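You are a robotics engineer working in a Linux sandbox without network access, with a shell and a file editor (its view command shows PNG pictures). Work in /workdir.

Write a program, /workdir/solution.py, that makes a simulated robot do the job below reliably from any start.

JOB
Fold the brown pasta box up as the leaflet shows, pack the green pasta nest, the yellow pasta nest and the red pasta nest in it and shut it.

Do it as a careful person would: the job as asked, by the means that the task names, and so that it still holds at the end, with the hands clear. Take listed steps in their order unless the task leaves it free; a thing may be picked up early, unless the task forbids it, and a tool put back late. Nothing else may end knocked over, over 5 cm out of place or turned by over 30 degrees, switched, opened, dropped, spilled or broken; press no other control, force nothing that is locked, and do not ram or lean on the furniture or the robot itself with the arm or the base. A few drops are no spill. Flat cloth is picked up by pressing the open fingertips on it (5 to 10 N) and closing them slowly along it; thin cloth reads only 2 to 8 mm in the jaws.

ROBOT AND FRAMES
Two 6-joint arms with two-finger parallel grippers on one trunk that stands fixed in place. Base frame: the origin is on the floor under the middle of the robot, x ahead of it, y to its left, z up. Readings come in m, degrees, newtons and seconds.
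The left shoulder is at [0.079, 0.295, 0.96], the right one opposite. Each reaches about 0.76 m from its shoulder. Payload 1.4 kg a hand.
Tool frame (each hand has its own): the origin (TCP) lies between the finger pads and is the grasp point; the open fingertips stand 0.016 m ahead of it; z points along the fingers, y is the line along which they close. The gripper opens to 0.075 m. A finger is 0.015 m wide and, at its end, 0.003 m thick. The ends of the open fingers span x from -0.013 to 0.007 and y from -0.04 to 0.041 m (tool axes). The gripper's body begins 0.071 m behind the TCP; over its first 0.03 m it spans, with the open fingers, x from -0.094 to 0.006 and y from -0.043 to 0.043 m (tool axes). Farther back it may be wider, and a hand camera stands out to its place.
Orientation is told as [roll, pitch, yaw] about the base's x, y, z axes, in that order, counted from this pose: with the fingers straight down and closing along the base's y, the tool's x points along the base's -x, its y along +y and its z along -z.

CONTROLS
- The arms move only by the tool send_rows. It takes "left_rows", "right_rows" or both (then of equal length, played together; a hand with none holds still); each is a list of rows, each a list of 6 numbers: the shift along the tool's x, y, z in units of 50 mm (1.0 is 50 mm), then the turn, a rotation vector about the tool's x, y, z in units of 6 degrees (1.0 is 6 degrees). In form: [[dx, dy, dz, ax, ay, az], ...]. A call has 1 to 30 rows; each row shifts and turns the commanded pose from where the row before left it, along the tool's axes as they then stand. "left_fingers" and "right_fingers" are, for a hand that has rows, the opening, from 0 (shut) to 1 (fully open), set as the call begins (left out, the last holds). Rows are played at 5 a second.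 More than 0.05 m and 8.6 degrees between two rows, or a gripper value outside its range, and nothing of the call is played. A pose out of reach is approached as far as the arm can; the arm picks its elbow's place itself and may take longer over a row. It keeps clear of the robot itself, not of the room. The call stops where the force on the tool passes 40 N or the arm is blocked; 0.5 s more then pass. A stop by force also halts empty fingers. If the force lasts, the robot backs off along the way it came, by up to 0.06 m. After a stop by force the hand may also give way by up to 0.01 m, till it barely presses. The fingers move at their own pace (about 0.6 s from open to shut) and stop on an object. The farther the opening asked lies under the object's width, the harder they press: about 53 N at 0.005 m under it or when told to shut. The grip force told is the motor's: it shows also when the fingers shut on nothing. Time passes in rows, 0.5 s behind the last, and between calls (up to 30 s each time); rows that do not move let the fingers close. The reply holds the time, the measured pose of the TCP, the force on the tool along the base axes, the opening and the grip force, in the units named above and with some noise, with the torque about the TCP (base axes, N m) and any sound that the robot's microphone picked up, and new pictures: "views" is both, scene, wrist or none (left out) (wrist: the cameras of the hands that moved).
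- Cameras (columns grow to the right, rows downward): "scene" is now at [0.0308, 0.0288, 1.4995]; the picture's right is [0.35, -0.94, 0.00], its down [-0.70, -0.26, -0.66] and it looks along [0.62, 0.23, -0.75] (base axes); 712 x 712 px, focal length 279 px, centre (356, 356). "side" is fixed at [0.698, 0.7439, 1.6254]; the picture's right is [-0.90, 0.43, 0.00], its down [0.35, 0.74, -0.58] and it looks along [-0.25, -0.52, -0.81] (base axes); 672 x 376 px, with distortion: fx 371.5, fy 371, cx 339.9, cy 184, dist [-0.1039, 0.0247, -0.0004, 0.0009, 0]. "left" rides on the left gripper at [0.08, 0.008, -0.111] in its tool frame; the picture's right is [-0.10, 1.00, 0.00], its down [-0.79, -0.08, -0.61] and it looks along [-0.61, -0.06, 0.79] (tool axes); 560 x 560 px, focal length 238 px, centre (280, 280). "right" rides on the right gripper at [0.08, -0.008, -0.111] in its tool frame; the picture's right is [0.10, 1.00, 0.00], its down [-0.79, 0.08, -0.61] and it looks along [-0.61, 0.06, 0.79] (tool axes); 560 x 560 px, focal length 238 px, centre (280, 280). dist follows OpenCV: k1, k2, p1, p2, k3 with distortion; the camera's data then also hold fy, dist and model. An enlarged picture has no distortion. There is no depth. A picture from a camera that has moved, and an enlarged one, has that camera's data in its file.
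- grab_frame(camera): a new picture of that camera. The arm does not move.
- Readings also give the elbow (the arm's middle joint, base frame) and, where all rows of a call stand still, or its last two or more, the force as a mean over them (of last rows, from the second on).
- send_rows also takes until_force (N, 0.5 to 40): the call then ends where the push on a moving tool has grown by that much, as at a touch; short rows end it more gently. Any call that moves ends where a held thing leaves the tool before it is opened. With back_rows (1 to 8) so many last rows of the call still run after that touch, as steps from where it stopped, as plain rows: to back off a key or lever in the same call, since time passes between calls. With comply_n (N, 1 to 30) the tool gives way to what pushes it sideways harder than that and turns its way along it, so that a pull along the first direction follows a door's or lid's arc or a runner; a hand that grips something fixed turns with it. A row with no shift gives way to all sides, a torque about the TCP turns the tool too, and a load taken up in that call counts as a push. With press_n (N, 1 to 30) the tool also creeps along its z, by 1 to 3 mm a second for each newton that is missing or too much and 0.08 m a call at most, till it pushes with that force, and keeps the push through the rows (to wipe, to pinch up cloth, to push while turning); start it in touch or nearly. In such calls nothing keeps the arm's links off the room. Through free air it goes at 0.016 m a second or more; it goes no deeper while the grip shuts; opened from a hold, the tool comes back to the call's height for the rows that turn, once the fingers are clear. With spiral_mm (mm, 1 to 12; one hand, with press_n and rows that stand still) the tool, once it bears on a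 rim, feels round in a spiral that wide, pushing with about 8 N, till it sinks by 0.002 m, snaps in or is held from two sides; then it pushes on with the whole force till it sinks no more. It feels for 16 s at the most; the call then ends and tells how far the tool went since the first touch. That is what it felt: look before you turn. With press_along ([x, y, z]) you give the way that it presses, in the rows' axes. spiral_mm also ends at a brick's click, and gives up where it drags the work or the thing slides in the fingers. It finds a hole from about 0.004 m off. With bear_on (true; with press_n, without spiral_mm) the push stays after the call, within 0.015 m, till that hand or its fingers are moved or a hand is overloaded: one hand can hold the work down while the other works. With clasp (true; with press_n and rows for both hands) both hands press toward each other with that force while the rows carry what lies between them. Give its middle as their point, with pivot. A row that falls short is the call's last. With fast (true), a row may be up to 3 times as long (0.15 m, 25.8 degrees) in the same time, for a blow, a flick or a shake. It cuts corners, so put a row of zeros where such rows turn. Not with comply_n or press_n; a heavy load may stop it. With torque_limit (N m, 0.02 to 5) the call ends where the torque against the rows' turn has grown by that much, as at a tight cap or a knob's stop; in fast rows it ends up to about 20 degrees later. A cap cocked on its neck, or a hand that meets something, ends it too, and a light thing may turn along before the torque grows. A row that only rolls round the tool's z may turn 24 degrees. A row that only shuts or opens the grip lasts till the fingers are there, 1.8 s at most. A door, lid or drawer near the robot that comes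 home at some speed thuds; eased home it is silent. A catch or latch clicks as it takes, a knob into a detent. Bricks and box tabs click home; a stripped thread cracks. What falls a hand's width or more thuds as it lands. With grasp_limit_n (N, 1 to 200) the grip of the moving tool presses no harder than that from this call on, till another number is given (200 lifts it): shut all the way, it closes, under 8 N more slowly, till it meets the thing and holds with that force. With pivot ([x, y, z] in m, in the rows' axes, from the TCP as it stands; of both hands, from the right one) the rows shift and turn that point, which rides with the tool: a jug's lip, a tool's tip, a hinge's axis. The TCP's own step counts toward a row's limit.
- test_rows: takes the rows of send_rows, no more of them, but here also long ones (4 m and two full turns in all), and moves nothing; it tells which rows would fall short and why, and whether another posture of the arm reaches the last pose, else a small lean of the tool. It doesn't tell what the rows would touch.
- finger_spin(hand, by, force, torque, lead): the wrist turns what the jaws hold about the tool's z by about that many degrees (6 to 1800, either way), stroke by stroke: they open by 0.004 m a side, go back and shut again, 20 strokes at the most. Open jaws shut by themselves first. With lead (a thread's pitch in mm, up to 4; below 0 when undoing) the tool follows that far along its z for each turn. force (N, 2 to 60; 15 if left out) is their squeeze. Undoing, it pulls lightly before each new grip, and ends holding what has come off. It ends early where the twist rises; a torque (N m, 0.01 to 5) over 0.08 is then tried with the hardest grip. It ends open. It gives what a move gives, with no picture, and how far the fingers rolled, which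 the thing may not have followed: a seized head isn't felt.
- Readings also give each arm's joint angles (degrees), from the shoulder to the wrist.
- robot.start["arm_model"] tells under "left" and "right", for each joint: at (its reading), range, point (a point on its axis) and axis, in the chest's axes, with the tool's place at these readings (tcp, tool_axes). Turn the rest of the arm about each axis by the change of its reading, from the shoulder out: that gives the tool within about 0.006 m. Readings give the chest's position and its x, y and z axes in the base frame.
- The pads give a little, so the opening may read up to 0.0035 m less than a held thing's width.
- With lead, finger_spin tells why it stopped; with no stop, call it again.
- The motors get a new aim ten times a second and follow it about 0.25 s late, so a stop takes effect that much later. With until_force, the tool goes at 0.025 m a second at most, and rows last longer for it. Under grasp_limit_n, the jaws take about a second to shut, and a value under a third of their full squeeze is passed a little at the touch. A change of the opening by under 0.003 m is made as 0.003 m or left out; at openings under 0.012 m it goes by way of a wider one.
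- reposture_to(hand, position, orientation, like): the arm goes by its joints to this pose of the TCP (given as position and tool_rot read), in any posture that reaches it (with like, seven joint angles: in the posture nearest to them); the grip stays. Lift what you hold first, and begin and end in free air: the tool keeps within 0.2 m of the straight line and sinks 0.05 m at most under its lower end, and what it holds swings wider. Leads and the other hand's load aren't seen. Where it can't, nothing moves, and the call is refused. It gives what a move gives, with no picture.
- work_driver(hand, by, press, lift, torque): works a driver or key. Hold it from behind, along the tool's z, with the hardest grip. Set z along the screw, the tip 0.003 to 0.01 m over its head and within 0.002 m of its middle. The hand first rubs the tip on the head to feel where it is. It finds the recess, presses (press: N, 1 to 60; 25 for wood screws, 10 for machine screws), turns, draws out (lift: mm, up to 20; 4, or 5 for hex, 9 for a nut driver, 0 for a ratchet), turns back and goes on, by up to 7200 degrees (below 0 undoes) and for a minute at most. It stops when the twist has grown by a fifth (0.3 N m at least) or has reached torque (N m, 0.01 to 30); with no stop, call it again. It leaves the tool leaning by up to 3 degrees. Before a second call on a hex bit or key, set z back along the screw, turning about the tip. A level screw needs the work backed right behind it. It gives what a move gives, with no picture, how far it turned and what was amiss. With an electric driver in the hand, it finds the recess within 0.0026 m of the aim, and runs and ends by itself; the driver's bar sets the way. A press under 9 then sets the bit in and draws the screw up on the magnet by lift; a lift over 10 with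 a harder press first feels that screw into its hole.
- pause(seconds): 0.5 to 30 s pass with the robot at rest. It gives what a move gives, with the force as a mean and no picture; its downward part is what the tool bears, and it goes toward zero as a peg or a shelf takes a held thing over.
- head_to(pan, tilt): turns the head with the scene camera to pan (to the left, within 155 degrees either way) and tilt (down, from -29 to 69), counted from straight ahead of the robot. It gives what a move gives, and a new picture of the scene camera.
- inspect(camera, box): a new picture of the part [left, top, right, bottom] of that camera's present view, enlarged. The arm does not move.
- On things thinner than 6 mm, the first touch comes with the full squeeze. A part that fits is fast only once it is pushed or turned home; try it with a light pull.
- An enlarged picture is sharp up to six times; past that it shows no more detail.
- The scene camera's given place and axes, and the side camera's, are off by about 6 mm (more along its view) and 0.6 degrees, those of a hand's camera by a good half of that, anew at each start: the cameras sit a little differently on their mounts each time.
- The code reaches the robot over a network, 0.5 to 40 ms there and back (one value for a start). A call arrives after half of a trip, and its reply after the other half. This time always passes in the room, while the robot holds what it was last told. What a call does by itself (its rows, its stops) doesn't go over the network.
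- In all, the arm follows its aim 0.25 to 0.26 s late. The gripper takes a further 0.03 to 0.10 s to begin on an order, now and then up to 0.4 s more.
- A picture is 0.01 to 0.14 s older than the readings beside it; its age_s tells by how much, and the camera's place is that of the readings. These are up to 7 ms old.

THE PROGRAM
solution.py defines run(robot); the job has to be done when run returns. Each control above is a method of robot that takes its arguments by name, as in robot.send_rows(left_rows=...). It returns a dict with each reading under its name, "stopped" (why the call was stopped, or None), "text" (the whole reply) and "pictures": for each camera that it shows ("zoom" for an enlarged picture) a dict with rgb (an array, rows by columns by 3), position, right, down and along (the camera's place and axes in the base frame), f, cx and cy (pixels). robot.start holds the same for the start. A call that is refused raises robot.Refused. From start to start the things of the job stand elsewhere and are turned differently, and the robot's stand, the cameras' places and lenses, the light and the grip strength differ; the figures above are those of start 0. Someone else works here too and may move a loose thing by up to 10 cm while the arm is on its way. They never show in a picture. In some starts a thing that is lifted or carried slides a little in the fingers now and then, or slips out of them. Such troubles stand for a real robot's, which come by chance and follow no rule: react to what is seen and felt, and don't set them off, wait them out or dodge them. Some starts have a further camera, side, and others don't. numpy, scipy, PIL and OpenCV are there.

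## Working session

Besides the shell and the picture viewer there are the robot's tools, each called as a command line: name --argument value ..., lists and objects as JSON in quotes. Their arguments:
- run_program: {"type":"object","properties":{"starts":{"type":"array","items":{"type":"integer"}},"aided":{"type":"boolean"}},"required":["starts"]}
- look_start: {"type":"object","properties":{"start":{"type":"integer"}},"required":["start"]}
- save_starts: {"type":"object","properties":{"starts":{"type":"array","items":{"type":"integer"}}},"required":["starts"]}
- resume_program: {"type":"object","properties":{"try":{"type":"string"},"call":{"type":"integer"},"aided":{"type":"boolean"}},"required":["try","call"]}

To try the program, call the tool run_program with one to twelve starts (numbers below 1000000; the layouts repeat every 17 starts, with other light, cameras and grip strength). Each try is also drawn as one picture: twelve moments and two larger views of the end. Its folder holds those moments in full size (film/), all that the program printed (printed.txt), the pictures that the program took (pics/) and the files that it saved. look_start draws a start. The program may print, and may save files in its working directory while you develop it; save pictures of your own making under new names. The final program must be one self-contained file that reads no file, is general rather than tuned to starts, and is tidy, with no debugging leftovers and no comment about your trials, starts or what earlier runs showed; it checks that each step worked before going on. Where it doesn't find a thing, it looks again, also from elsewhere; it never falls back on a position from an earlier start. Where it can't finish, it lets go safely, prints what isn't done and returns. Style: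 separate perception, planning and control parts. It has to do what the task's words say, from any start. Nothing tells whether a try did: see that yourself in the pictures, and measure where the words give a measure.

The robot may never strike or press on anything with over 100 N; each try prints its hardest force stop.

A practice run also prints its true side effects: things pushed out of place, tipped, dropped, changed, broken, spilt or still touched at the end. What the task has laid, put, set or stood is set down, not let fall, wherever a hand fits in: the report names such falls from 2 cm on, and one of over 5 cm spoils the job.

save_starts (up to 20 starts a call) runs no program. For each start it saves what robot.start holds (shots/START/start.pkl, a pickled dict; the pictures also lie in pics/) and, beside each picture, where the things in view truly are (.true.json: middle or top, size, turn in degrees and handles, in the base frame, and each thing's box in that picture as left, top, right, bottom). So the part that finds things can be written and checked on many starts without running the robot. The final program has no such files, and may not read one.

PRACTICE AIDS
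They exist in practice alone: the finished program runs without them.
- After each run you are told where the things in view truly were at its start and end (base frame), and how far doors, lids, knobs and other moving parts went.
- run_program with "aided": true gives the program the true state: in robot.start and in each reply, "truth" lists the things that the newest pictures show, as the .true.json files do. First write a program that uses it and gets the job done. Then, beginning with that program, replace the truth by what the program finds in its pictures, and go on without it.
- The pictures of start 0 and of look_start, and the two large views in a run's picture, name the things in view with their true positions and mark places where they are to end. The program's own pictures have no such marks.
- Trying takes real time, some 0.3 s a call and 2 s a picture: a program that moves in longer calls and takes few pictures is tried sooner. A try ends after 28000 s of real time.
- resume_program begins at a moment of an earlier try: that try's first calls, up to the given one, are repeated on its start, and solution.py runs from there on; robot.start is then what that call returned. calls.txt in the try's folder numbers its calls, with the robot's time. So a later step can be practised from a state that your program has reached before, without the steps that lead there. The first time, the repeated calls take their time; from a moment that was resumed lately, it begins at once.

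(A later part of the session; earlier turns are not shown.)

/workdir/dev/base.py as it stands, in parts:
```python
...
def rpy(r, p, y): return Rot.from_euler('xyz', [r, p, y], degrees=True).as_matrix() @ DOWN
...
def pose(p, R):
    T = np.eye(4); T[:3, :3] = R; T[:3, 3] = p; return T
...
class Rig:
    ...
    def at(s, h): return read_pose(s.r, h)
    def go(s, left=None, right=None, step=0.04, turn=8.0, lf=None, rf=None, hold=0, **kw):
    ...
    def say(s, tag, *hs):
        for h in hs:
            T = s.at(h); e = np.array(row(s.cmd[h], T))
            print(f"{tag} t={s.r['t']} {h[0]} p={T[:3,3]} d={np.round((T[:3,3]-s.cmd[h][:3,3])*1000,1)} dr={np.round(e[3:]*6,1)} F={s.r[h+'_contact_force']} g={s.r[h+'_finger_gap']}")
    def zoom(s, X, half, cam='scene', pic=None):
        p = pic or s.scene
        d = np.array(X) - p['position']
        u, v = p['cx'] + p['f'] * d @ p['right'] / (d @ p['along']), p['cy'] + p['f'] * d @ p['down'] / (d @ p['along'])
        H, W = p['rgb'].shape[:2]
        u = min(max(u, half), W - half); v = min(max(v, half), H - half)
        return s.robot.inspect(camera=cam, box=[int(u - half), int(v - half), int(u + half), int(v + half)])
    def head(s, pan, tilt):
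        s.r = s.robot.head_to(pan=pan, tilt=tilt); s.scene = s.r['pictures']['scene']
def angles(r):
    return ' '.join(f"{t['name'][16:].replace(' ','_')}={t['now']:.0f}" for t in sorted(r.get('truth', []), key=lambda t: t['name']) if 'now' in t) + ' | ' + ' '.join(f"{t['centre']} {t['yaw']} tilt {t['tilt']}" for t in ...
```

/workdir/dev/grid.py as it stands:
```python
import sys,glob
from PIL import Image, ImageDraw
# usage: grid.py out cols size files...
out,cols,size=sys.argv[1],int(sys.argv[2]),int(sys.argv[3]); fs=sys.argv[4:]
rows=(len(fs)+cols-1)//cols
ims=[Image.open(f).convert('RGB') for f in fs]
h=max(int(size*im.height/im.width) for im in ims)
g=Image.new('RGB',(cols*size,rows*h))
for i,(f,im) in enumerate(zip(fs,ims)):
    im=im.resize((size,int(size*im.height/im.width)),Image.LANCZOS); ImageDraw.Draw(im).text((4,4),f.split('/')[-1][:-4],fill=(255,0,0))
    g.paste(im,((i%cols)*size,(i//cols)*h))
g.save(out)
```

View /tmp/a.png

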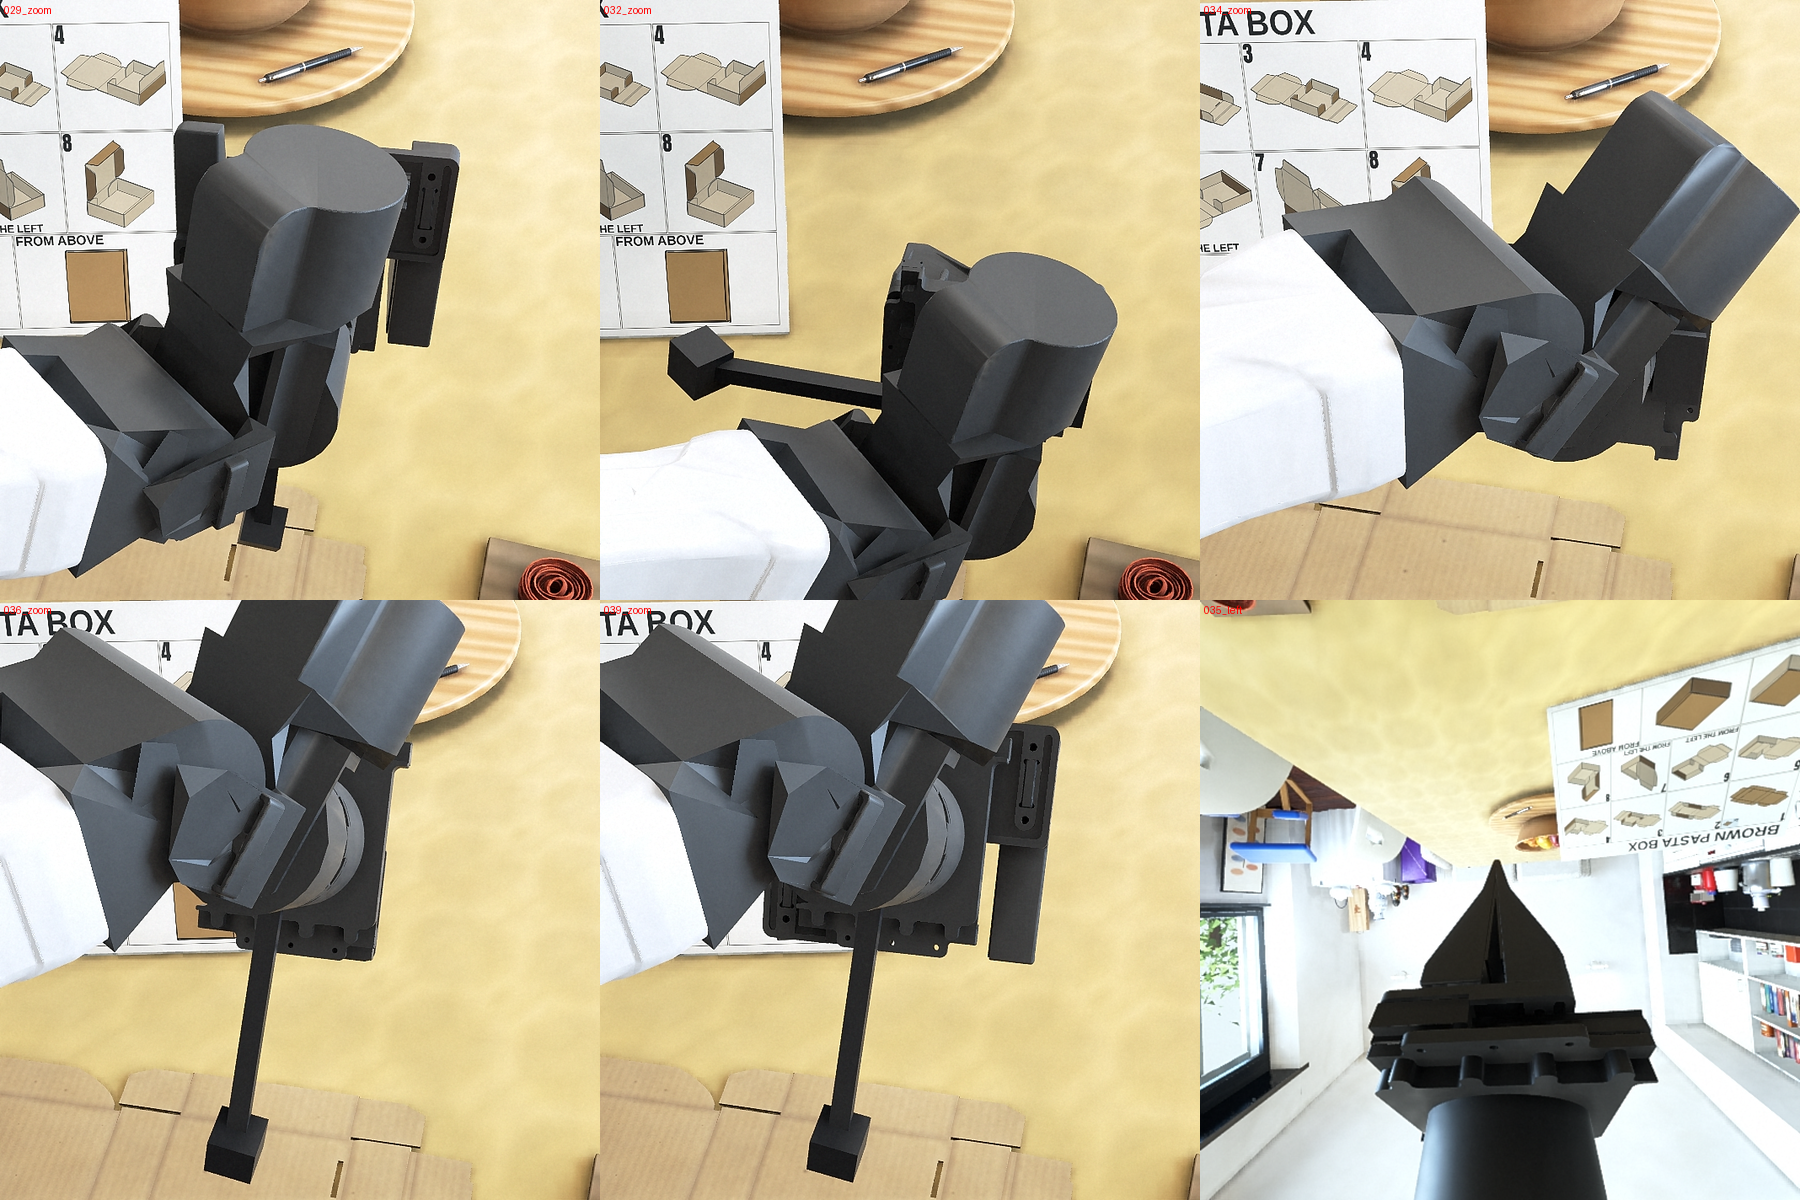

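```bash
cd /workdir; cat > dev/kin.py <<'EOF'
class Kin:
    def __init__(s, start, h):
        m = start['arm_model'][h]; idx = [0, 1, 3, 4, 5, 6]
        s.q0 = np.radians(np.array(m['at'])[idx]); s.lim = np.radians(np.array(m['range'])[idx])
        c = np.array(start['chest position'])
        s.pt = np.array(m['point'])[idx] + c; s.ax = np.array(m['axis'])[idx]; s.ax /= np.linalg.norm(s.ax, axis=1)[:, None]
        U, _, V = np.linalg.svd(np.array(m['tool_axes']).T)
        s.T0 = pose(np.array(m['tcp']) + c, U @ V)
    def fk(s, q, full=False):
        R = np.eye(3); t = np.zeros(3); P = []; A = []
        for i in range(6):
            P.append(R @ s.pt[i] + t); A.append(R @ s.ax[i])
            a = s.ax[i]; th = q[i] - s.q0[i]
            K = np.array([[0, -a[2], a[1]], [a[2], 0, -a[0]], [-a[1], a[0], 0]])
            Q = np.eye(3) + np.sin(th) * K + (1 - np.cos(th)) * K @ K
            t = R @ (s.pt[i] - Q @ s.pt[i]) + t; R = R @ Q
        T = pose(R @ s.T0[:3, 3] + t, R @ s.T0[:3, :3])
        return (T, np.array(P), np.array(A)) if full else T
    def jac(s, q):
        T, P, A = s.fk(q, True)
        return T, np.vstack([np.cross(A, T[:3, 3] - P).T, A.T])
    def ik(s, G, q=None, iters=60):
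        q = s.q0.copy() if q is None else q.copy()
        for _ in range(iters):
            T, J = s.jac(q)
            e = np.r_[G[:3, 3] - T[:3, 3], 0.2 * Rot.from_matrix(G[:3, :3] @ T[:3, :3].T).as_rotvec()]
            if np.linalg.norm(e) < 1e-5: break
            J = J * np.r_[1, 1, 1, .2, .2, .2][:, None]
            d = np.linalg.solve(J.T @ J + 1e-4 * np.eye(6), J.T @ e)
            d *= min(1, 0.4 / np.abs(d).max())
            q = np.clip(q + d, s.lim[:, 0], s.lim[:, 1])
        return q, np.linalg.norm(e)
EOF
cat > /tmp/t.py <<'EOF'
exec(open('dev/base.py').read()); exec(open('dev/kin.py').read())
s=pickle.load(open('shots/3/start.pkl','rb'))
K={h:Kin(s,h) for h in ('left','right')}
for h in K:
    k=K[h]; T,P,A=k.fk(np.radians([0,0,90,90,90,0]),True); print(h,T,P,A,sep='\n')
for p in ([0.35,0.0,1.05],[0.4,0.0,1.1],[0.3,-0.05,1.0]):
  for sp in (0,90,-90):
    q,e=K['left'].ik(pose(p,rpy(-75,0,0)@Rot.from_euler('z',sp,degrees=True).as_matrix())); print(p,sp,np.degrees(q).round(),round(e,4))
EOF
python3 /tmp/t.py
```

```text
left
[[-1.      0.      0.      0.2811]
 [ 0.      1.     -0.      0.2999]
 [-0.     -0.     -1.      1.0436]
 [ 0.      0.      0.      1.    ]]
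[[0.0601 0.2999 0.919 ]
 [0.0801 0.2999 0.9599]
 [0.08   0.2999 1.2239]
 [0.3251 0.2999 1.2839]
 [0.3646 0.2999 1.2099]
 [0.3251 0.2999 1.1746]]
[[ 0.      0.     -1.    ]
 [-0.0001  1.      0.    ]
 [-0.0001  1.     -0.    ]
 [-0.0001  1.     -0.    ]
 [ 1.      0.0001  0.0001]
 [-0.      0.      1.    ]]
right
[[-1.     -0.0001  0.0001  0.2811]
 [-0.0001  1.      0.     -0.3001]
 [-0.0001  0.     -1.      1.0436]
 [ 0.      0.      0.      1.    ]]
[[ 0.0601 -0.3001  0.919 ]
 [ 0.0801 -0.3001  0.9599]
 [ 0.0801 -0.3001  1.2239]
 [ 0.3251 -0.3     1.2839]
 [ 0.3647 -0.3001  1.2099]
 [ 0.3252 -0.3001  1.1746]]
[[ 0.      0.      1.    ]
 [-0.0001  1.      0.    ]
 [-0.0001  1.      0.    ]
 [-0.0001  1.      0.    ]
 [-1.     -0.0001 -0.0001]
 [ 0.0001  0.     -1.    ]]
[0.35, 0.0, 1.05] 0 [ 23.   9. 114.   1.  27.  58.] 0.0
[0.35, 0.0, 1.05] 90 [ 27.  -1. 116.   5.  31. -26.] 0.0
[0.35, 0.0, 1.05] -90 [ 23.   5. 131. -12.  27. 118.] 0.11
[0.4, 0.0, 1.1] 0 [20. 17. 92. 19. 25. 55.] 0.0
[0.4, 0.0, 1.1] 90 [ 24.   8.  94.  21.  28. -30.] 0.0
[0.4, 0.0, 1.1] -90 [ 20.  10. 112.   6.  25. 118.] 0.0956
[0.3, -0.05, 1.0] 0 [ 34.  10. 128. -23.  37.  69.] 0.0
[0.3, -0.05, 1.0] 90 [ 40.  -1. 130. -17.  42. -17.] 0.0
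[0.3, -0.05, 1.0] -90 [ 35.  12. 142. -40.  38. 118.] 0.1497
```

```bash
cd /workdir; cat > dev/e1.py <<'EOF'
def run(robot):
    g=Rig(robot)
    g.head(0,50)
    Z=lambda a: Rot.from_euler('z',a,degrees=True).as_matrix()
    g.go(right=pose([0.35,-0.4,1.0],rpy(0,0,0)))
    out=[]
    for sp,f in ((40,1),(-50,1),(-50,0),(130,1)):
        g.go(left=[pose([0.4,-0.04,1.1],rpy(-80,0,0)@Z(40)),pose([0.4,-0.04,1.1],rpy(-80,0,0)@Z(sp))],lf=f,hold=3); g.say('show','left')
        r=g.zoom([0.4,0.03,1.1],90); out.append((g.at('left'),r['pictures']['zoom']))
    pickle.dump(out,open('out.pkl','wb'))
EOF
cat dev/base.py dev/e1.py > solution.py
```

```text
(no output)
```

run_program --starts '[3]'

```text
start 3: the program ran to its end; ended at 23 s after 10 calls; force stops 0; side effects: none; picture: runs/004_start3/film.png
truly, at the start (base frame, m): brown pasta box middle [0.476, 0.171, 0.751], turned 0.0 degrees; green pasta nest middle [0.352, -0.139, 0.771], turned -95.0 degrees; brown pasta box inside top [0.476, 0.173, 0.753], turned 0.0 degrees; yellow pasta nest middle [0.442, -0.148, 0.771], turned -45.0 degrees; red pasta nest middle [0.531, -0.156, 0.771], turned 5.0 degrees; brown pasta box left side middle [0.36, 0.171, 0.751], turned to 0.0 degrees (shut 90.0, open 0.0); brown pasta box left back ear middle [0.361, 0.271, 0.751], turned to 0.0 degrees (shut 90.0, open 0.0); brown pasta box left front ear middle [0.36, 0.069, 0.751], turned to -0.0 degrees (shut 90.0, open 0.0); brown pasta box back wall middle [0.476, 0.272, 0.751], turned to -0.0 degrees (shut 90.0, open 0.0); brown pasta box front wall middle [0.476, 0.07, 0.751], turned to -0.0 degrees (shut 90.0, open 0.0); brown pasta box wall top middle [0.476, 0.043, 0.751], turned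 to -0.0 degrees (shut 90.0, open 0.0); brown pasta box left lid wing middle [0.371, 0.371, 0.751], turned to 0.0 degrees (shut 90.0, open 0.0); pasta board middle [0.442, -0.148, 0.754], turned -95.0 degrees; brown pasta box inner wall middle [0.476, 0.016, 0.751], turned to 0.0 degrees (shut 90.0, open 0.0); brown pasta box lid middle [0.476, 0.367, 0.751], turned to 0.0 degrees (shut 90.0, open 0.0); brown pasta box right side middle [0.592, 0.171, 0.751], turned to 0.0 degrees (shut 90.0, open 0.0)
truly, at the end (base frame, m): brown pasta box middle [0.476, 0.171, 0.751], turned 0.0 degrees; green pasta nest middle [0.352, -0.139, 0.771], turned -95.0 degrees; brown pasta box inside top [0.476, 0.173, 0.753], turned 0.0 degrees; yellow pasta nest middle [0.442, -0.148, 0.771], turned -45.0 degrees; red pasta nest middle [0.531, -0.156, 0.771], turned 5.0 degrees; brown pasta box inner wall middle [0.476, 0.016, 0.751], turned to 0.0 degrees (shut 90.0, open 0.0); pasta board middle [0.442, -0.148, 0.754], turned -95.0 degrees; brown pasta box left front ear middle [0.36, 0.069, 0.751], turned to -0.0 degrees (shut 90.0, open 0.0); brown pasta box wall top middle [0.476, 0.043, 0.751], turned to -0.0 degrees (shut 90.0, open 0.0); brown pasta box front wall middle [0.476, 0.07, 0.751], turned to -0.0 degrees (shut 90.0, open 0.0); brown pasta box left side middle [0.36, 0.171, 0.751], turned to 0.0 degrees (shut 90.0, open 0.0); brown pasta box right front ear middle [0.592, 0.069, 0.751], turned to -0.0 degrees (shut 90.0, open 0.0)
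truly, parts that move: brown pasta box left side turns from 90 (shut) to 0 (open) degrees: 0 at the start, 0 to 0 on the way, 0 at the end; brown pasta box left back ear turns from 90 (shut) to 0 (open) degrees: 0 at the start, 0 to 0 on the way, 0 at the end; brown pasta box left front ear turns from 90 (shut) to 0 (open) degrees: -0 at the start, -0 to -0 on the way, -0 at the end; brown pasta box back wall turns from 90 (shut) to 0 (open) degrees: -0 at the start, -0 to -0 on the way, -0 at the end; brown pasta box front wall turns from 90 (shut) to 0 (open) degrees: -0 at the start, -0 to -0 on the way, -0 at the end; brown pasta box wall top turns from 90 (shut) to 0 (open) degrees: -0 at the start, -0 to -0 on the way, -0 at the end; brown pasta box left lid wing turns from 90 (shut) to 0 (open) degrees: 0 at the start, 0 to 0 on the way, 0 at the end; brown pasta box inner wall turns from 90 (shut) to 0 (open) degrees: 0 at the start, 0 to 0 on the way, 0 at the end
show t=6.7 l p=[ 0.4005 -0.04    1.1006] d=[0.5 0.  0.6] dr=[-0.2 -0.1  0.4] F=[-0.4, 0.2, 2.2] g=0.0749
show t=10.5 l p=[ 0.3994 -0.0392  1.0989] d=[-0.6  0.8 -1.1] dr=[-0.8 -0.3  0.9] F=[0.0, -0.1, -2.2] g=0.0749
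show t=16.5 l p=[ 0.4    -0.0392  1.0991] d=[ 0.   0.8 -0.9] dr=[-0.7 -0.4  0.6] F=[3.4, -1.6, 0.5] g=0.0
show t=22.9 l p=[ 0.3988 -0.0401  1.0979] d=[-1.2 -0.1 -2.1] dr=[ 0.3  0.3 -0.6] F=[4.6, -0.6, 0.2] g=0.0749
```

```bash
cd /workdir; ls runs/004_start3; python3 dev/grid.py /tmp/a.png 2 712 runs/004_start3/pics/*zoom.png
```

```text
calls.txt
film
film.png
out.pkl
pics
printed.txt
solution.py
```

View /tmp/a.png

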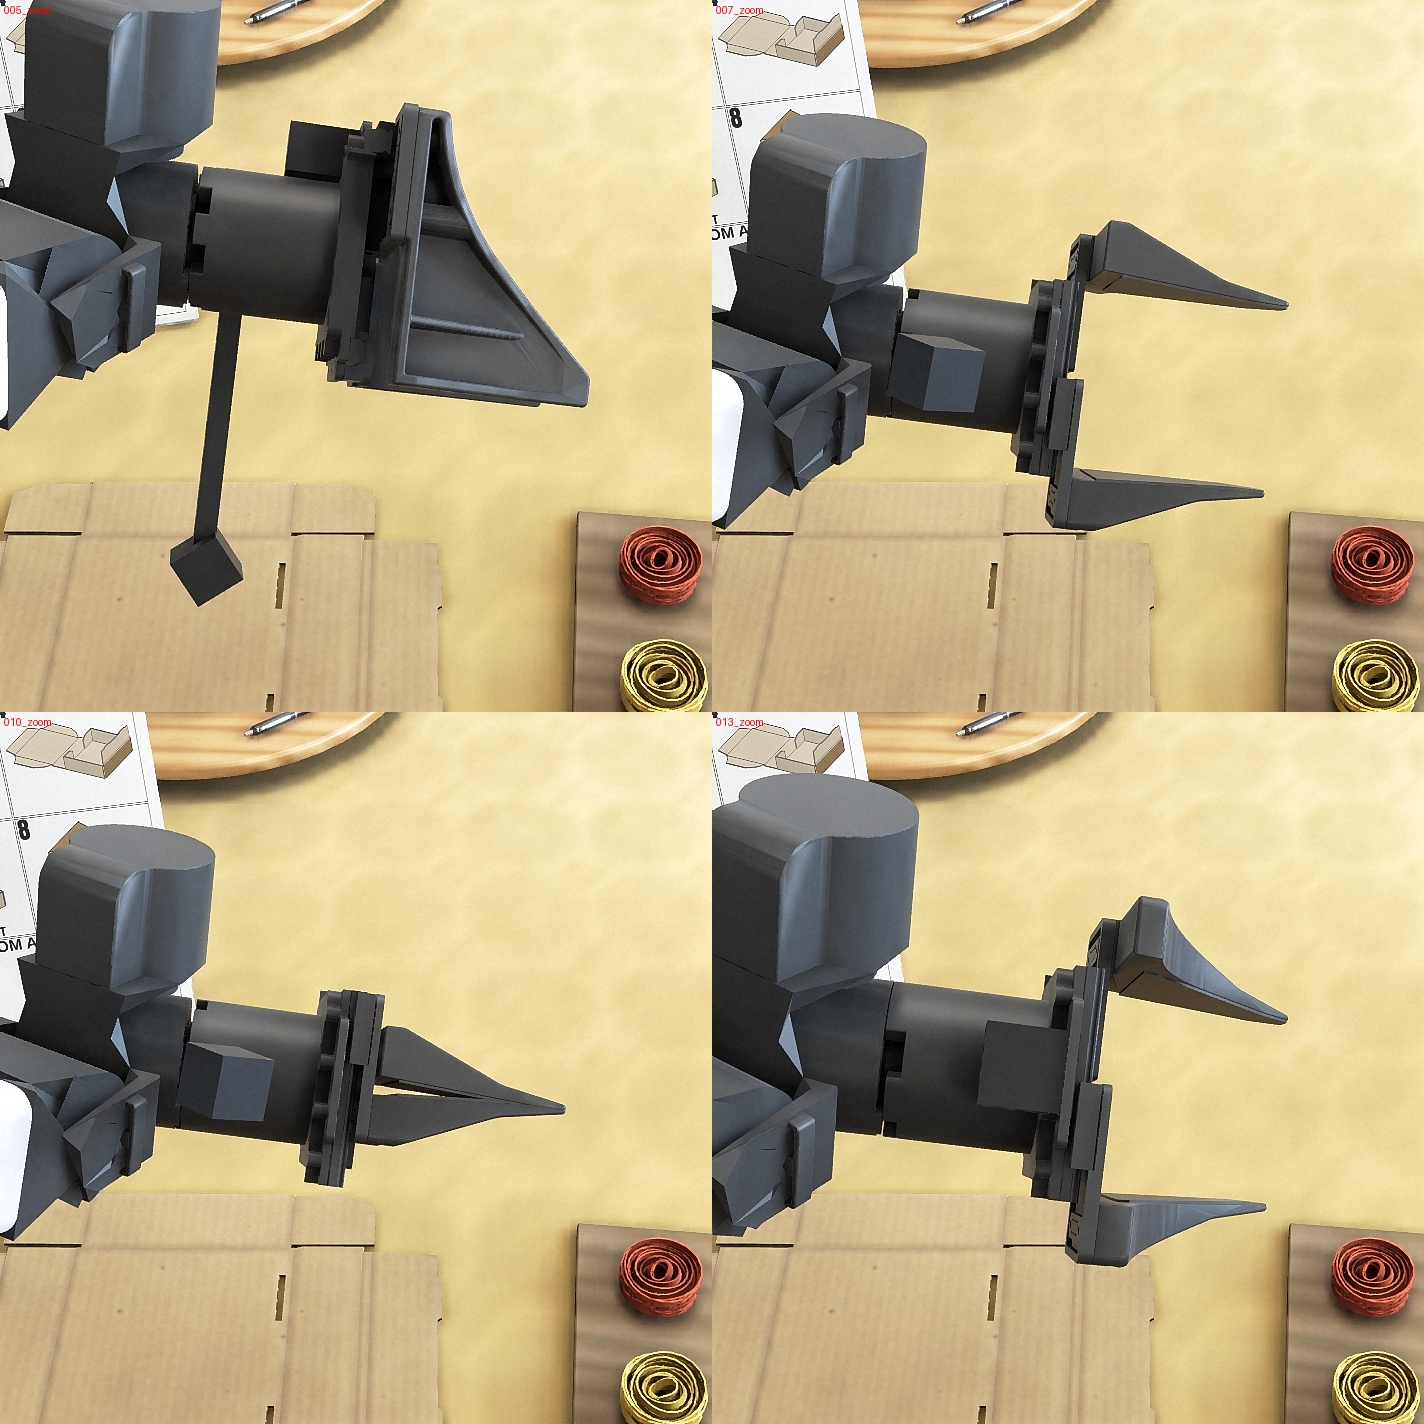

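```bash
cd /workdir
cat >> dev/base.py <<'EOF'
def unit(v): v = np.array(v, float); return v / np.linalg.norm(v)
def axes(z, x=None, y=None):
    z = unit(z)
    if x is not None:
        x = unit(np.array(x, float) - z * (z @ np.array(x, float))); y = np.cross(z, x)
    else:
        y = unit(np.array(y, float) - z * (z @ np.array(y, float))); x = np.cross(y, z)
    return np.c_[x, y, z]
def tip_pose(p, R, off=(0, 0, 0.016)): return pose(np.array(p, float) - R @ np.array(off), R)
def box_truth(r):
    t = [t for t in r['truth'] if t['name'] == 'brown pasta box'][0]
    return pose([t['centre'][0], t['centre'][1], 0.75], Rot.from_euler('z', t['yaw'], degrees=True).as_matrix())
sd = lambda a: np.sin(np.radians(a))
cd = lambda a: np.cos(np.radians(a))
EOF
cat > dev/e1.py <<'EOF'
def run(robot):
    g=Rig(robot); B=box_truth(robot.start)
    g.head(10,58)
    RL=axes([-0.15,-0.2,-1],x=[0,1,0]); RR=axes([sd(30),0,-cd(30)],y=[-1,0,0])
    RR=axes([sd(30),0,-cd(30)],x=[-1,0,0])
    L=lambda x,y,z: B@tip_pose([x,y,z],RL); R=lambda x,y,z: B@tip_pose([x,y,z],RR)
    g.go(left=L(0.03,0,0.1),right=R(-0.16,0,0.1),lf=0,rf=0)
    g.go(left=L(0.03,0,0.02),right=R(-0.16,0,0.02),step=0.02); g.say('above','left','right')
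    for z in (0.012,0.009,0.006,0.003,0,-0.003,-0.006,-0.009):
        g.go(left=L(0.03,0,z),right=R(-0.16,0,max(z,-0.003)),hold=2); g.say(f'z{z}','left','right')
    g.zoom(B[:3,3],110); 
    for x in (-0.15,-0.145,-0.14,-0.135,-0.13):
        g.go(right=R(x,0,-0.003),hold=2,step=0.005); g.say(f'x{x}','right'); print(angles(g.r))
    for a in (5,10,20,30,45,60,75,90,105,120):
        r=0.04
        g.go(right=R(-0.091-r*cd(a)-0.004*sd(a),0,r*sd(a)-0.003*cd(a)),hold=2,step=0.005); g.say(f'a{a}','right'); print(angles(g.r))
        if a in (20,90): g.zoom(B[:3,3],110)
    g.go(right=R(-0.15,0,0.04),hold=2,step=0.01); print(angles(g.r))
    print(angles(g.zoom(B[:3,3],110)))
    print(angles(robot.pause(seconds=10)))
EOF
cat dev/base.py dev/e1.py > solution.py
```

```text
(no output)
```

run_program --starts '[9]' --aided true

```text
start 9: the program ran to its end; ended at 49 s after 32 calls; force stops 6, the hardest at 54 N; side effects: none; picture: runs/005_start9/film.png
truly, at the start (base frame, m): brown pasta box middle [0.392, 0.069, 0.751], turned 45.0 degrees; green pasta nest middle [0.655, -0.325, 0.771], turned 47.0 degrees; brown pasta box inside top [0.391, 0.07, 0.753], turned 45.0 degrees; yellow pasta nest middle [0.589, -0.264, 0.771], turned 97.0 degrees; red pasta nest middle [0.523, -0.202, 0.771], turned 147.0 degrees; brown pasta box left back ear middle [0.24, 0.058, 0.751], turned to 0.0 degrees (shut 90.0, open 0.0); brown pasta box left side middle [0.31, -0.013, 0.751], turned to 0.0 degrees (shut 90.0, open 0.0); brown pasta box back wall middle [0.321, 0.14, 0.751], turned to -0.0 degrees (shut 90.0, open 0.0); brown pasta box left lid wing middle [0.177, 0.135, 0.751], turned to 0.0 degrees (shut 90.0, open 0.0); brown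 pasta box lid middle [0.253, 0.208, 0.751], turned to 0.0 degrees (shut 90.0, open 0.0); brown pasta box left front ear middle [0.383, -0.085, 0.751], turned to -0.0 degrees (shut 90.0, open 0.0); brown pasta box front wall middle [0.464, -0.002, 0.751], turned to -0.0 degrees (shut 90.0, open 0.0); pasta board middle [0.589, -0.264, 0.754], turned 47.0 degrees; brown pasta box right back ear middle [0.403, 0.221, 0.751], turned to 0.0 degrees (shut 90.0, open 0.0); brown pasta box wall top middle [0.483, -0.022, 0.751], turned to -0.0 degrees (shut 90.0, open 0.0); brown pasta box lid flap middle [0.189, 0.272, 0.751], turned to 0.0 degrees (shut 90.0, open 0.0)
truly, at the end (base frame, m): brown pasta box middle [0.392, 0.069, 0.752], turned 45.0 degrees; green pasta nest middle [0.655, -0.325, 0.771], turned 47.0 degrees; brown pasta box inside top [0.391, 0.07, 0.753], turned 45.0 degrees; yellow pasta nest middle [0.589, -0.264, 0.771], turned 97.0 degrees; red pasta nest middle [0.523, -0.202, 0.771], turned 147.0 degrees; brown pasta box left side middle [0.31, -0.013, 0.752], turned to 0.0 degrees (shut 90.0, open 0.0); brown pasta box right side middle [0.474, 0.151, 0.752], turned to 0.0 degrees (shut 90.0, open 0.0); brown pasta box back wall middle [0.321, 0.14, 0.751], turned to -0.0 degrees (shut 90.0, open 0.0); brown pasta box front wall middle [0.464, -0.002, 0.752], turned to 0.0 degrees (shut 90.0, open 0.0); brown pasta box left front ear middle [0.383, -0.085, 0.752], turned to 0.0 degrees (shut 90.0, open 0.0); brown pasta box left back ear middle [0.24, 0.058, 0.752], turned to 0.0 degrees (shut 90.0, open 0.0); brown pasta box wall top middle [0.483, -0.022, 0.752], turned to -0.0 degrees (shut 90.0, open 0.0); brown pasta box right back ear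 middle [0.403, 0.221, 0.752], turned to 0.0 degrees (shut 90.0, open 0.0); brown pasta box right front ear middle [0.546, 0.078, 0.752], turned to 0.0 degrees (shut 90.0, open 0.0); brown pasta box inner wall middle [0.502, -0.041, 0.752], turned to 0.0 degrees (shut 90.0, open 0.0); brown pasta box lid middle [0.253, 0.208, 0.751], turned to 0.0 degrees (shut 90.0, open 0.0)
truly, parts that move: brown pasta box left back ear turns from 90 (shut) to 0 (open) degrees: 0 at the start, 0 to 0 on the way, 0 at the end; brown pasta box left side turns from 90 (shut) to 0 (open) degrees: 0 at the start, 0 to 0 on the way, 0 at the end; brown pasta box back wall turns from 90 (shut) to 0 (open) degrees: -0 at the start, -0 to -0 on the way, -0 at the end; brown pasta box left lid wing turns from 90 (shut) to 0 (open) degrees: 0 at the start, 0 to 0 on the way, 0 at the end; brown pasta box lid turns from 90 (shut) to 0 (open) degrees: 0 at the start, 0 to 0 on the way, 0 at the end; brown pasta box left front ear turns from 90 (shut) to 0 (open) degrees: -0 at the start, -0 to -0 on the way, 0 at the end; brown pasta box front wall turns from 90 (shut) to 0 (open) degrees: -0 at the start, -0 to -0 on the way, 0 at the end; brown pasta box right back ear turns from 90 (shut) to 0 (open) degrees: 0 at the start, 0 to 0 on the way, 0 at the end
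] g=0.0
back_wall=-0 front_wall=0 inner_wall=0 left_back_ear=0 left_front_ear=0 left_side=0 lid=0 right_back_ear=0 right_front_ear=0 right_side=0 wall_top=-0 | [0.392, 0.069, 0.752] 45.0 tilt 0
a45 t=28.5 r p=[ 0.2993 -0.0238  0.7853] d=[-0.7 -0.8 -4.7] dr=[-0.3  0.1  0.1] F=[-0.5, 0.4, -2.1] g=0.0
back_wall=-0 front_wall=0 inner_wall=0 left_back_ear=0 left_front_ear=0 left_side=0 lid=0 right_back_ear=0 right_front_ear=0 right_side=0 wall_top=-0 | [0.392, 0.069, 0.752] 45.0 tilt 0
a60 t=30.0 r p=[ 0.3051 -0.0169  0.793 ] d=[-0.3  0.7 -4. ] dr=[-0.1 -0.1  0.1] F=[-1.3, -0.7, -0.4] g=0.0
back_wall=-0 front_wall=0 inner_wall=0 left_back_ear=0 left_front_ear=0 left_side=0 lid=0 right_back_ear=0 right_front_ear=0 right_side=0 wall_top=-0 | [0.392, 0.069, 0.752] 45.0 tilt 0
a75 t=31.6 r p=[ 0.3121 -0.0104  0.7989] d=[ 0.2  0.7 -2.8] dr=[-0.1 -0.3  0.1] F=[0.1, -0.2, 1.0] g=0.0
back_wall=-0 front_wall=0 inner_wall=0 left_back_ear=0 left_front_ear=0 left_side=0 lid=0 right_back_ear=0 right_front_ear=0 right_side=0 wall_top=-0 | [0.392, 0.069, 0.752] 45.0 tilt 0
a90 t=33.1 r p=[ 0.3186 -0.0026  0.8009] d=[-0.6  1.2 -3. ] dr=[-0.1 -0.2  0.1] F=[-2.9, -2.8, 1.4] g=0.0
back_wall=-0 front_wall=0 inner_wall=0 left_back_ear=0 left_front_ear=0 left_side=0 lid=0 right_back_ear=0 right_front_ear=0 right_side=0 wall_top=-0 | [0.392, 0.069, 0.752] 45.0 tilt 0
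a105 t=34.6 r p=[0.3274 0.0043 0.8001] d=[ 0.8  0.7 -3.2] dr=[ 0.  -0.2  0.2] F=[-2.2, -2.7, 0.6] g=0.0
back_wall=-0 front_wall=0 inner_wall=0 left_back_ear=0 left_front_ear=0 left_side=0 lid=0 right_back_ear=0 right_front_ear=0 right_side=0 wall_top=-0 | [0.392, 0.069, 0.752] 45.0 tilt 0
a120 t=36.2 r p=[0.3338 0.0114 0.7967] d=[ 0.1  0.7 -3.3] dr=[ 0.  -0.2  0.2] F=[-1.1, -0.4, 2.0] g=0.0
back_wall=-0 front_wall=0 inner_wall=0 left_back_ear=0 left_front_ear=0 left_side=0 lid=0 right_back_ear=0 right_front_ear=0 right_side=0 wall_top=-0 | [0.392, 0.069, 0.752] 45.0 tilt 0
back_wall=-0 front_wall=0 inner_wall=0 left_back_ear=0 left_front_ear=0 left_side=0 lid=0 right_back_ear=0 right_front_ear=0 right_side=0 wall_top=-0 | [0.392, 0.069, 0.752] 45.0 tilt 0
back_wall=-0 front_wall=0 inner_wall=0 left_back_ear=0 left_front_ear=0 left_side=0 lid=0 right_back_ear=0 right_front_ear=0 right_side=0 wall_top=-0 | [0.392, 0.069, 0.752] 45.0 tilt 0
back_wall=-0 front_wall=0 inner_wall=0 left_back_ear=0 left_front_ear=0 left_side=0 lid=0 right_back_ear=0 right_front_ear=0 right_side=0 wall_top=-0 | [0.392, 0.069, 0.752] 45.0 tilt 0
```

```bash
cd /workdir; d=$(ls -d runs/* | tail -1); cat $d/printed.txt | cut -c1-260; python3 dev/grid.py /tmp/a.png 2 600 $d/pics/*zoom.png
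```

```text
above t=4.6 l p=[0.4132 0.0956 0.7876] d=[0.5 1.5 2.1] dr=[-0.4  0.2 -0.3] F=[1.1, 0.0, 2.7] g=0.0
above t=4.6 r p=[ 0.2725 -0.05    0.7854] d=[-0.7 -0.2  1.5] dr=[-0.  -0.   0.3] F=[-2.7, -1.4, 2.9] g=0.0
z0.012 t=5.7 l p=[0.4128 0.0952 0.7785] d=[0.1 1.1 1. ] dr=[-0.4  0.3 -0.2] F=[0.0, -0.3, 1.3] g=0.0
z0.012 t=5.7 r p=[ 0.2722 -0.0504  0.7775] d=[-1.  -0.6  1.6] dr=[-0.1  0.1  0.3] F=[-0.7, 0.9, 2.4] g=0.0
z0.009 t=6.9 l p=[0.413  0.0951 0.7761] d=[0.3 1.  1.6] dr=[-0.4  0.2 -0.2] F=[-0.6, 0.7, 1.1] g=0.0
z0.009 t=6.9 r p=[ 0.2726 -0.0503  0.7742] d=[-0.6 -0.5  1.3] dr=[-0.1  0.1  0.2] F=[-0.1, 1.1, 2.2] g=0.0
z0.006 t=8.0 l p=[0.4126 0.0947 0.7722] d=[-0.1  0.6  0.7] dr=[-0.4  0.3 -0.2] F=[-1.4, 0.3, 1.0] g=0.0
z0.006 t=8.0 r p=[ 0.2728 -0.0498  0.7708] d=[-0.4 -0.   0.9] dr=[-0.1  0.1  0.2] F=[0.6, 0.2, 3.1] g=0.0
z0.003 t=9.1 l p=[0.412  0.0946 0.7704] d=[-0.7  0.5  1.9] dr=[-0.4  0.3 -0.1] F=[-0.1, 0.1, 1.8] g=0.0
z0.003 t=9.1 r p=[ 0.2727 -0.0504  0.7677] d=[-0.5 -0.6  0.8] dr=[-0.1  0.1  0.2] F=[-1.2, -1.1, 2.3] g=0.0
z0 t=10.2 l p=[0.4125 0.0947 0.7672] d=[-0.2  0.6  1.7] dr=[-0.3  0.3 -0.2] F=[-1.3, 0.2, 3.1] g=0.0
z0 t=10.2 r p=[ 0.2724 -0.0506  0.7667] d=[-0.8 -0.8  2.8] dr=[-0.   0.3  0.2] F=[-7.1, -6.5, 20.7] g=0.0
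z-0.003 t=11.4 l p=[0.4119 0.0945 0.7666] d=[-0.8  0.4  4.1] dr=[-0.3  0.4 -0.1] F=[-3.6, 2.3, 7.2] g=0.0
z-0.003 t=11.4 r p=[ 0.2719 -0.0514  0.7646] d=[-1.3 -1.6  3.7] dr=[0.1 0.5 0.2] F=[-8.3, -7.6, 30.3] g=0.0
z-0.006 t=12.5 l p=[0.412  0.0949 0.7659] d=[-0.7  0.8  6.4] dr=[-0.3  0.4 -0.2] F=[-1.6, 1.9, 12.1] g=0.0
z-0.006 t=12.5 r p=[ 0.2719 -0.0514  0.7646] d=[-1.3 -1.6  3.7] dr=[0.1 0.5 0.2] F=[-8.0, -8.1, 30.0] g=0.0
z-0.009 t=13.6 l p=[0.4115 0.0945 0.7653] d=[-1.2  0.4  8.8] dr=[-0.1  0.4 -0.2] F=[-1.5, 2.5, 17.6] g=0.0
z-0.009 t=13.6 r p=[ 0.272  -0.0514  0.7646] d=[-1.2 -1.6  3.7] dr=[0.1 0.5 0.2] F=[-8.1, -7.5, 30.3] g=0.0
x-0.15 t=15.0 r p=[ 0.272  -0.0516  0.763 ] d=[-8.3 -8.9  2.1] dr=[0.2 2.8 0.1] F=[-12.0, -10.5, 34.2] g=0.0
back_wall=0 front_wall=-0 inner_wall=-0 left_back_ear=0 left_front_ear=-0 left_side=0 lid=-0 right_back_ear=0 right_front_ear=-0 right_side=0 wall_top=-0 | [0.392, 0.069, 0.751] 45.0 tilt 0
STOP stopped in row 2 (right hand): the force on the tool passed its limit at 45 N (the readings are from after the stop); the commanded pose is now the measured one ['stops so far: 1, the hardest at 45 N', 'stopped in row 2 (right hand): the force on the tool
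x-0.145 t=15.8 r p=[ 0.272  -0.0495  0.7669] d=[0. 0. 0.] dr=[0. 0. 0.] F=[-3.0, -3.3, 19.4] g=0.0
back_wall=0 front_wall=-0 inner_wall=-0 left_back_ear=0 left_front_ear=-0 left_side=0 lid=-0 right_back_ear=0 right_front_ear=-0 right_side=0 wall_top=-0 | [0.392, 0.069, 0.751] 45.0 tilt 0
STOP stopped in row 4 (right hand): the force on the tool passed its limit at 51 N (the readings are from after the stop); the commanded pose is now the measured one ['stops so far: 2, the hardest at 51 N', 'stopped in row 4 (right hand): the force on the tool
x-0.14 t=17.1 r p=[ 0.2722 -0.0495  0.7669] d=[0. 0. 0.] dr=[0. 0. 0.] F=[-4.2, -3.5, 17.7] g=0.0
back_wall=0 front_wall=-0 inner_wall=0 left_back_ear=0 left_front_ear=-0 left_side=0 lid=-0 right_back_ear=0 right_front_ear=-0 right_side=0 wall_top=0 | [0.392, 0.069, 0.751] 45.0 tilt 0
STOP stopped in row 5 (right hand): the force on the tool passed its limit at 54 N (the readings are from after the stop); the commanded pose is now the measured one ['stops so far: 3, the hardest at 54 N', 'stopped in row 5 (right hand): the force on the tool
x-0.135 t=18.4 r p=[ 0.2724 -0.0492  0.7669] d=[0. 0. 0.] dr=[0. 0. 0.] F=[-4.6, -4.2, 17.7] g=0.0
back_wall=0 front_wall=-0 inner_wall=0 left_back_ear=0 left_front_ear=-0 left_side=0 lid=-0 right_back_ear=0 right_front_ear=-0 right_side=0 wall_top=0 | [0.392, 0.069, 0.752] 45.0 tilt 0
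STOP stopped in row 5 (right hand): the force on the tool passed its limit at 51 N (the readings are from after the stop); the commanded pose is now the measured one ['stops so far: 4, the hardest at 54 N', 'stopped in row 5 (right hand): the force on the tool
x-0.13 t=19.9 r p=[ 0.2725 -0.0489  0.7668] d=[0. 0. 0.] dr=[0. 0. 0.] F=[-4.4, -3.8, 17.4] g=0.0
back_wall=0 front_wall=-0 inner_wall=0 left_back_ear=0 left_front_ear=-0 left_side=0 lid=-0 right_back_ear=0 right_front_ear=-0 right_side=0 wall_top=0 | [0.392, 0.069, 0.752] 45.0 tilt 0
STOP stopped in row 6 (right hand): the force on the tool passed its limit at 49 N (the readings are from after the stop); the commanded pose is now the measured one ['stops so far: 5, the hardest at 54 N', 'stopped in row 6 (right hand): the force on the tool
a5 t=21.5 r p=[ 0.2726 -0.0488  0.7668] d=[0. 0. 0.] dr=[0. 0. 0.] F=[-2.5, -2.2, 16.2] g=0.0
back_wall=0 front_wall=-0 inner_wall=0 left_back_ear=0 left_front_ear=-0 left_side=0 lid=-0 right_back_ear=0 right_front_ear=-0 right_side=0 wall_top=0 | [0.392, 0.069, 0.752] 45.0 tilt 0
STOP stopped in row 7 (right hand): the force on the tool passed its limit at 44 N (the readings are from after the stop); the commanded pose is now the measured one ['stops so far: 6, the hardest at 54 N', 'stopped in row 7 (right hand): the force on the tool
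a10 t=23.3 r p=[ 0.2728 -0.0488  0.7669] d=[0. 0. 0.] dr=[0. 0. 0.] F=[-3.3, -2.9, 14.5] g=0.0
back_wall=-0 front_wall=0 inner_wall=0 left_back_ear=0 left_front_ear=0 left_side=0 lid=0 right_back_ear=0 right_front_ear=0 right_side=0 wall_top=-0 | [0.392, 0.069, 0.752] 45.0 tilt 0
a20 t=25.6 r p=[ 0.2744 -0.0479  0.7671] d=[-20.1 -19.4  -7.6] dr=[-0.2  6.5  0.1] F=[-10.8, -8.8, 24.6] g=0.0
back_wall=-0 front_wall=0 inner_wall=0 left_back_ear=0 left_front_ear=0 left_side=0 lid=0 right_back_ear=0 right_front_ear=0 right_side=0 wall_top=-0 | [0.392, 0.069, 0.752] 45.0 tilt 0
a30 t=27.0 r p=[ 0.2929 -0.0299  0.7763] d=[-3.2 -3.  -5. ] dr=[-0.3  0.9  0.2] F=[0.1, 0.2, -0.8] g=0.0
back_wall=-0 front_wall=0 inner_wall=0 left_back_ear=0 left_front_ear=0 left_side=0 lid=0 right_back_ear=0 right_front_ear=0 right_side=0 wall_top=-0 | [0.392, 0.069, 0.752] 45.0 tilt 0
a45 t=28.5 r p=[ 0.2993 -0.0238  0.7853] d=[-0.7 -0.8 -4.7] dr=[-0.3  0.1  0.1] F=[-0.5, 0.4, -2.1] g=0.0
back_wall=-0 front_wall=0 inner_wall=0 left_back_ear=0 left_front_ear=0 left_side=0 lid=0 right_back_ear=0 right_front_ear=0 right_side=0 wall_top=-0 | [0.392, 0.069, 0.752] 45.0 tilt 0
a60 t=30.0 r p=[ 0.3051 -0.0169  0.793 ] d=[-0.3  0.7 -4. ] dr=[-0.1 -0.1  0.1] F=[-1.3, -0.7, -0.4] g=0.0
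back_wall=-0 front_wall=0 inner_wall=0 left_back_ear=0 left_front_ear=0 left_side=0 lid=0 right_back_ear=0 right_front_ear=0 right_side=0 wall_top=-0 | [0.392, 0.069, 0.752] 45.0 tilt 0
a75 t=31.6 r p=[ 0.3121 -0.0104  0.7989] d=[ 0.2  0.7 -2.8] dr=[-0.1 -0.3  0.1] F=[0.1, -0.2, 1.0] g=0.0
back_wall=-0 front_wall=0 inner_wall=0 left_back_ear=0 left_front_ear=0 left_side=0 lid=0 right_back_ear=0 right_front_ear=0 right_side=0 wall_top=-0 | [0.392, 0.069, 0.752] 45.0 tilt 0
a90 t=33.1 r p=[ 0.3186 -0.0026  0.8009] d=[-0.6  1.2 -3. ] dr=[-0.1 -0.2  0.1] F=[-2.9, -2.8, 1.4] g=0.0
back_wall=-0 front_wall=0 inner_wall=0 left_back_ear=0 left_front_ear=0 left_side=0 lid=0 right_back_ear=0 right_front_ear=0 right_side=0 wall_top=-0 | [0.392, 0.069, 0.752] 45.0 tilt 0
a105 t=34.6 r p=[0.3274 0.0043 0.8001] d=[ 0.8  0.7 -3.2] dr=[ 0.  -0.2  0.2] F=[-2.2, -2.7, 0.6] g=0.0
back_wall=-0 front_wall=0 inner_wall=0 left_back_ear=0 left_front_ear=0 left_side=0 lid=0 right_back_ear=0 right_front_ear=0 right_side=0 wall_top=-0 | [0.392, 0.069, 0.752] 45.0 tilt 0
a120 t=36.2 r p=[0.3338 0.0114 0.7967] d=[ 0.1  0.7 -3.3] dr=[ 0.  -0.2  0.2] F=[-1.1, -0.4, 2.0] g=0.0
back_wall=-0 front_wall=0 inner_wall=0 left_back_ear=0 left_front_ear=0 left_side=0 lid=0 right_back_ear=0 right_front_ear=0 right_side=0 wall_top=-0 | [0.392, 0.069, 0.752] 45.0 tilt 0
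back_wall=-0 front_wall=0 inner_wall=0 left_back_ear=0 left_front_ear=0 left_side=0 lid=0 right_back_ear=0 right_front_ear=0 right_side=0 wall_top=-0 | [0.392, 0.069, 0.752] 45.0 tilt 0
back_wall=-0 front_wall=0 inner_wall=0 left_back_ear=0 left_front_ear=0 left_side=0 lid=0 right_back_ear=0 right_front_ear=0 right_side=0 wall_top=-0 | [0.392, 0.069, 0.752] 45.0 tilt 0
back_wall=-0 front_wall=0 inner_wall=0 left_back_ear=0 left_front_ear=0 left_side=0 lid=0 right_back_ear=0 right_front_ear=0 right_side=0 wall_top=-0 | [0.392, 0.069, 0.752] 45.0 tilt 0
```

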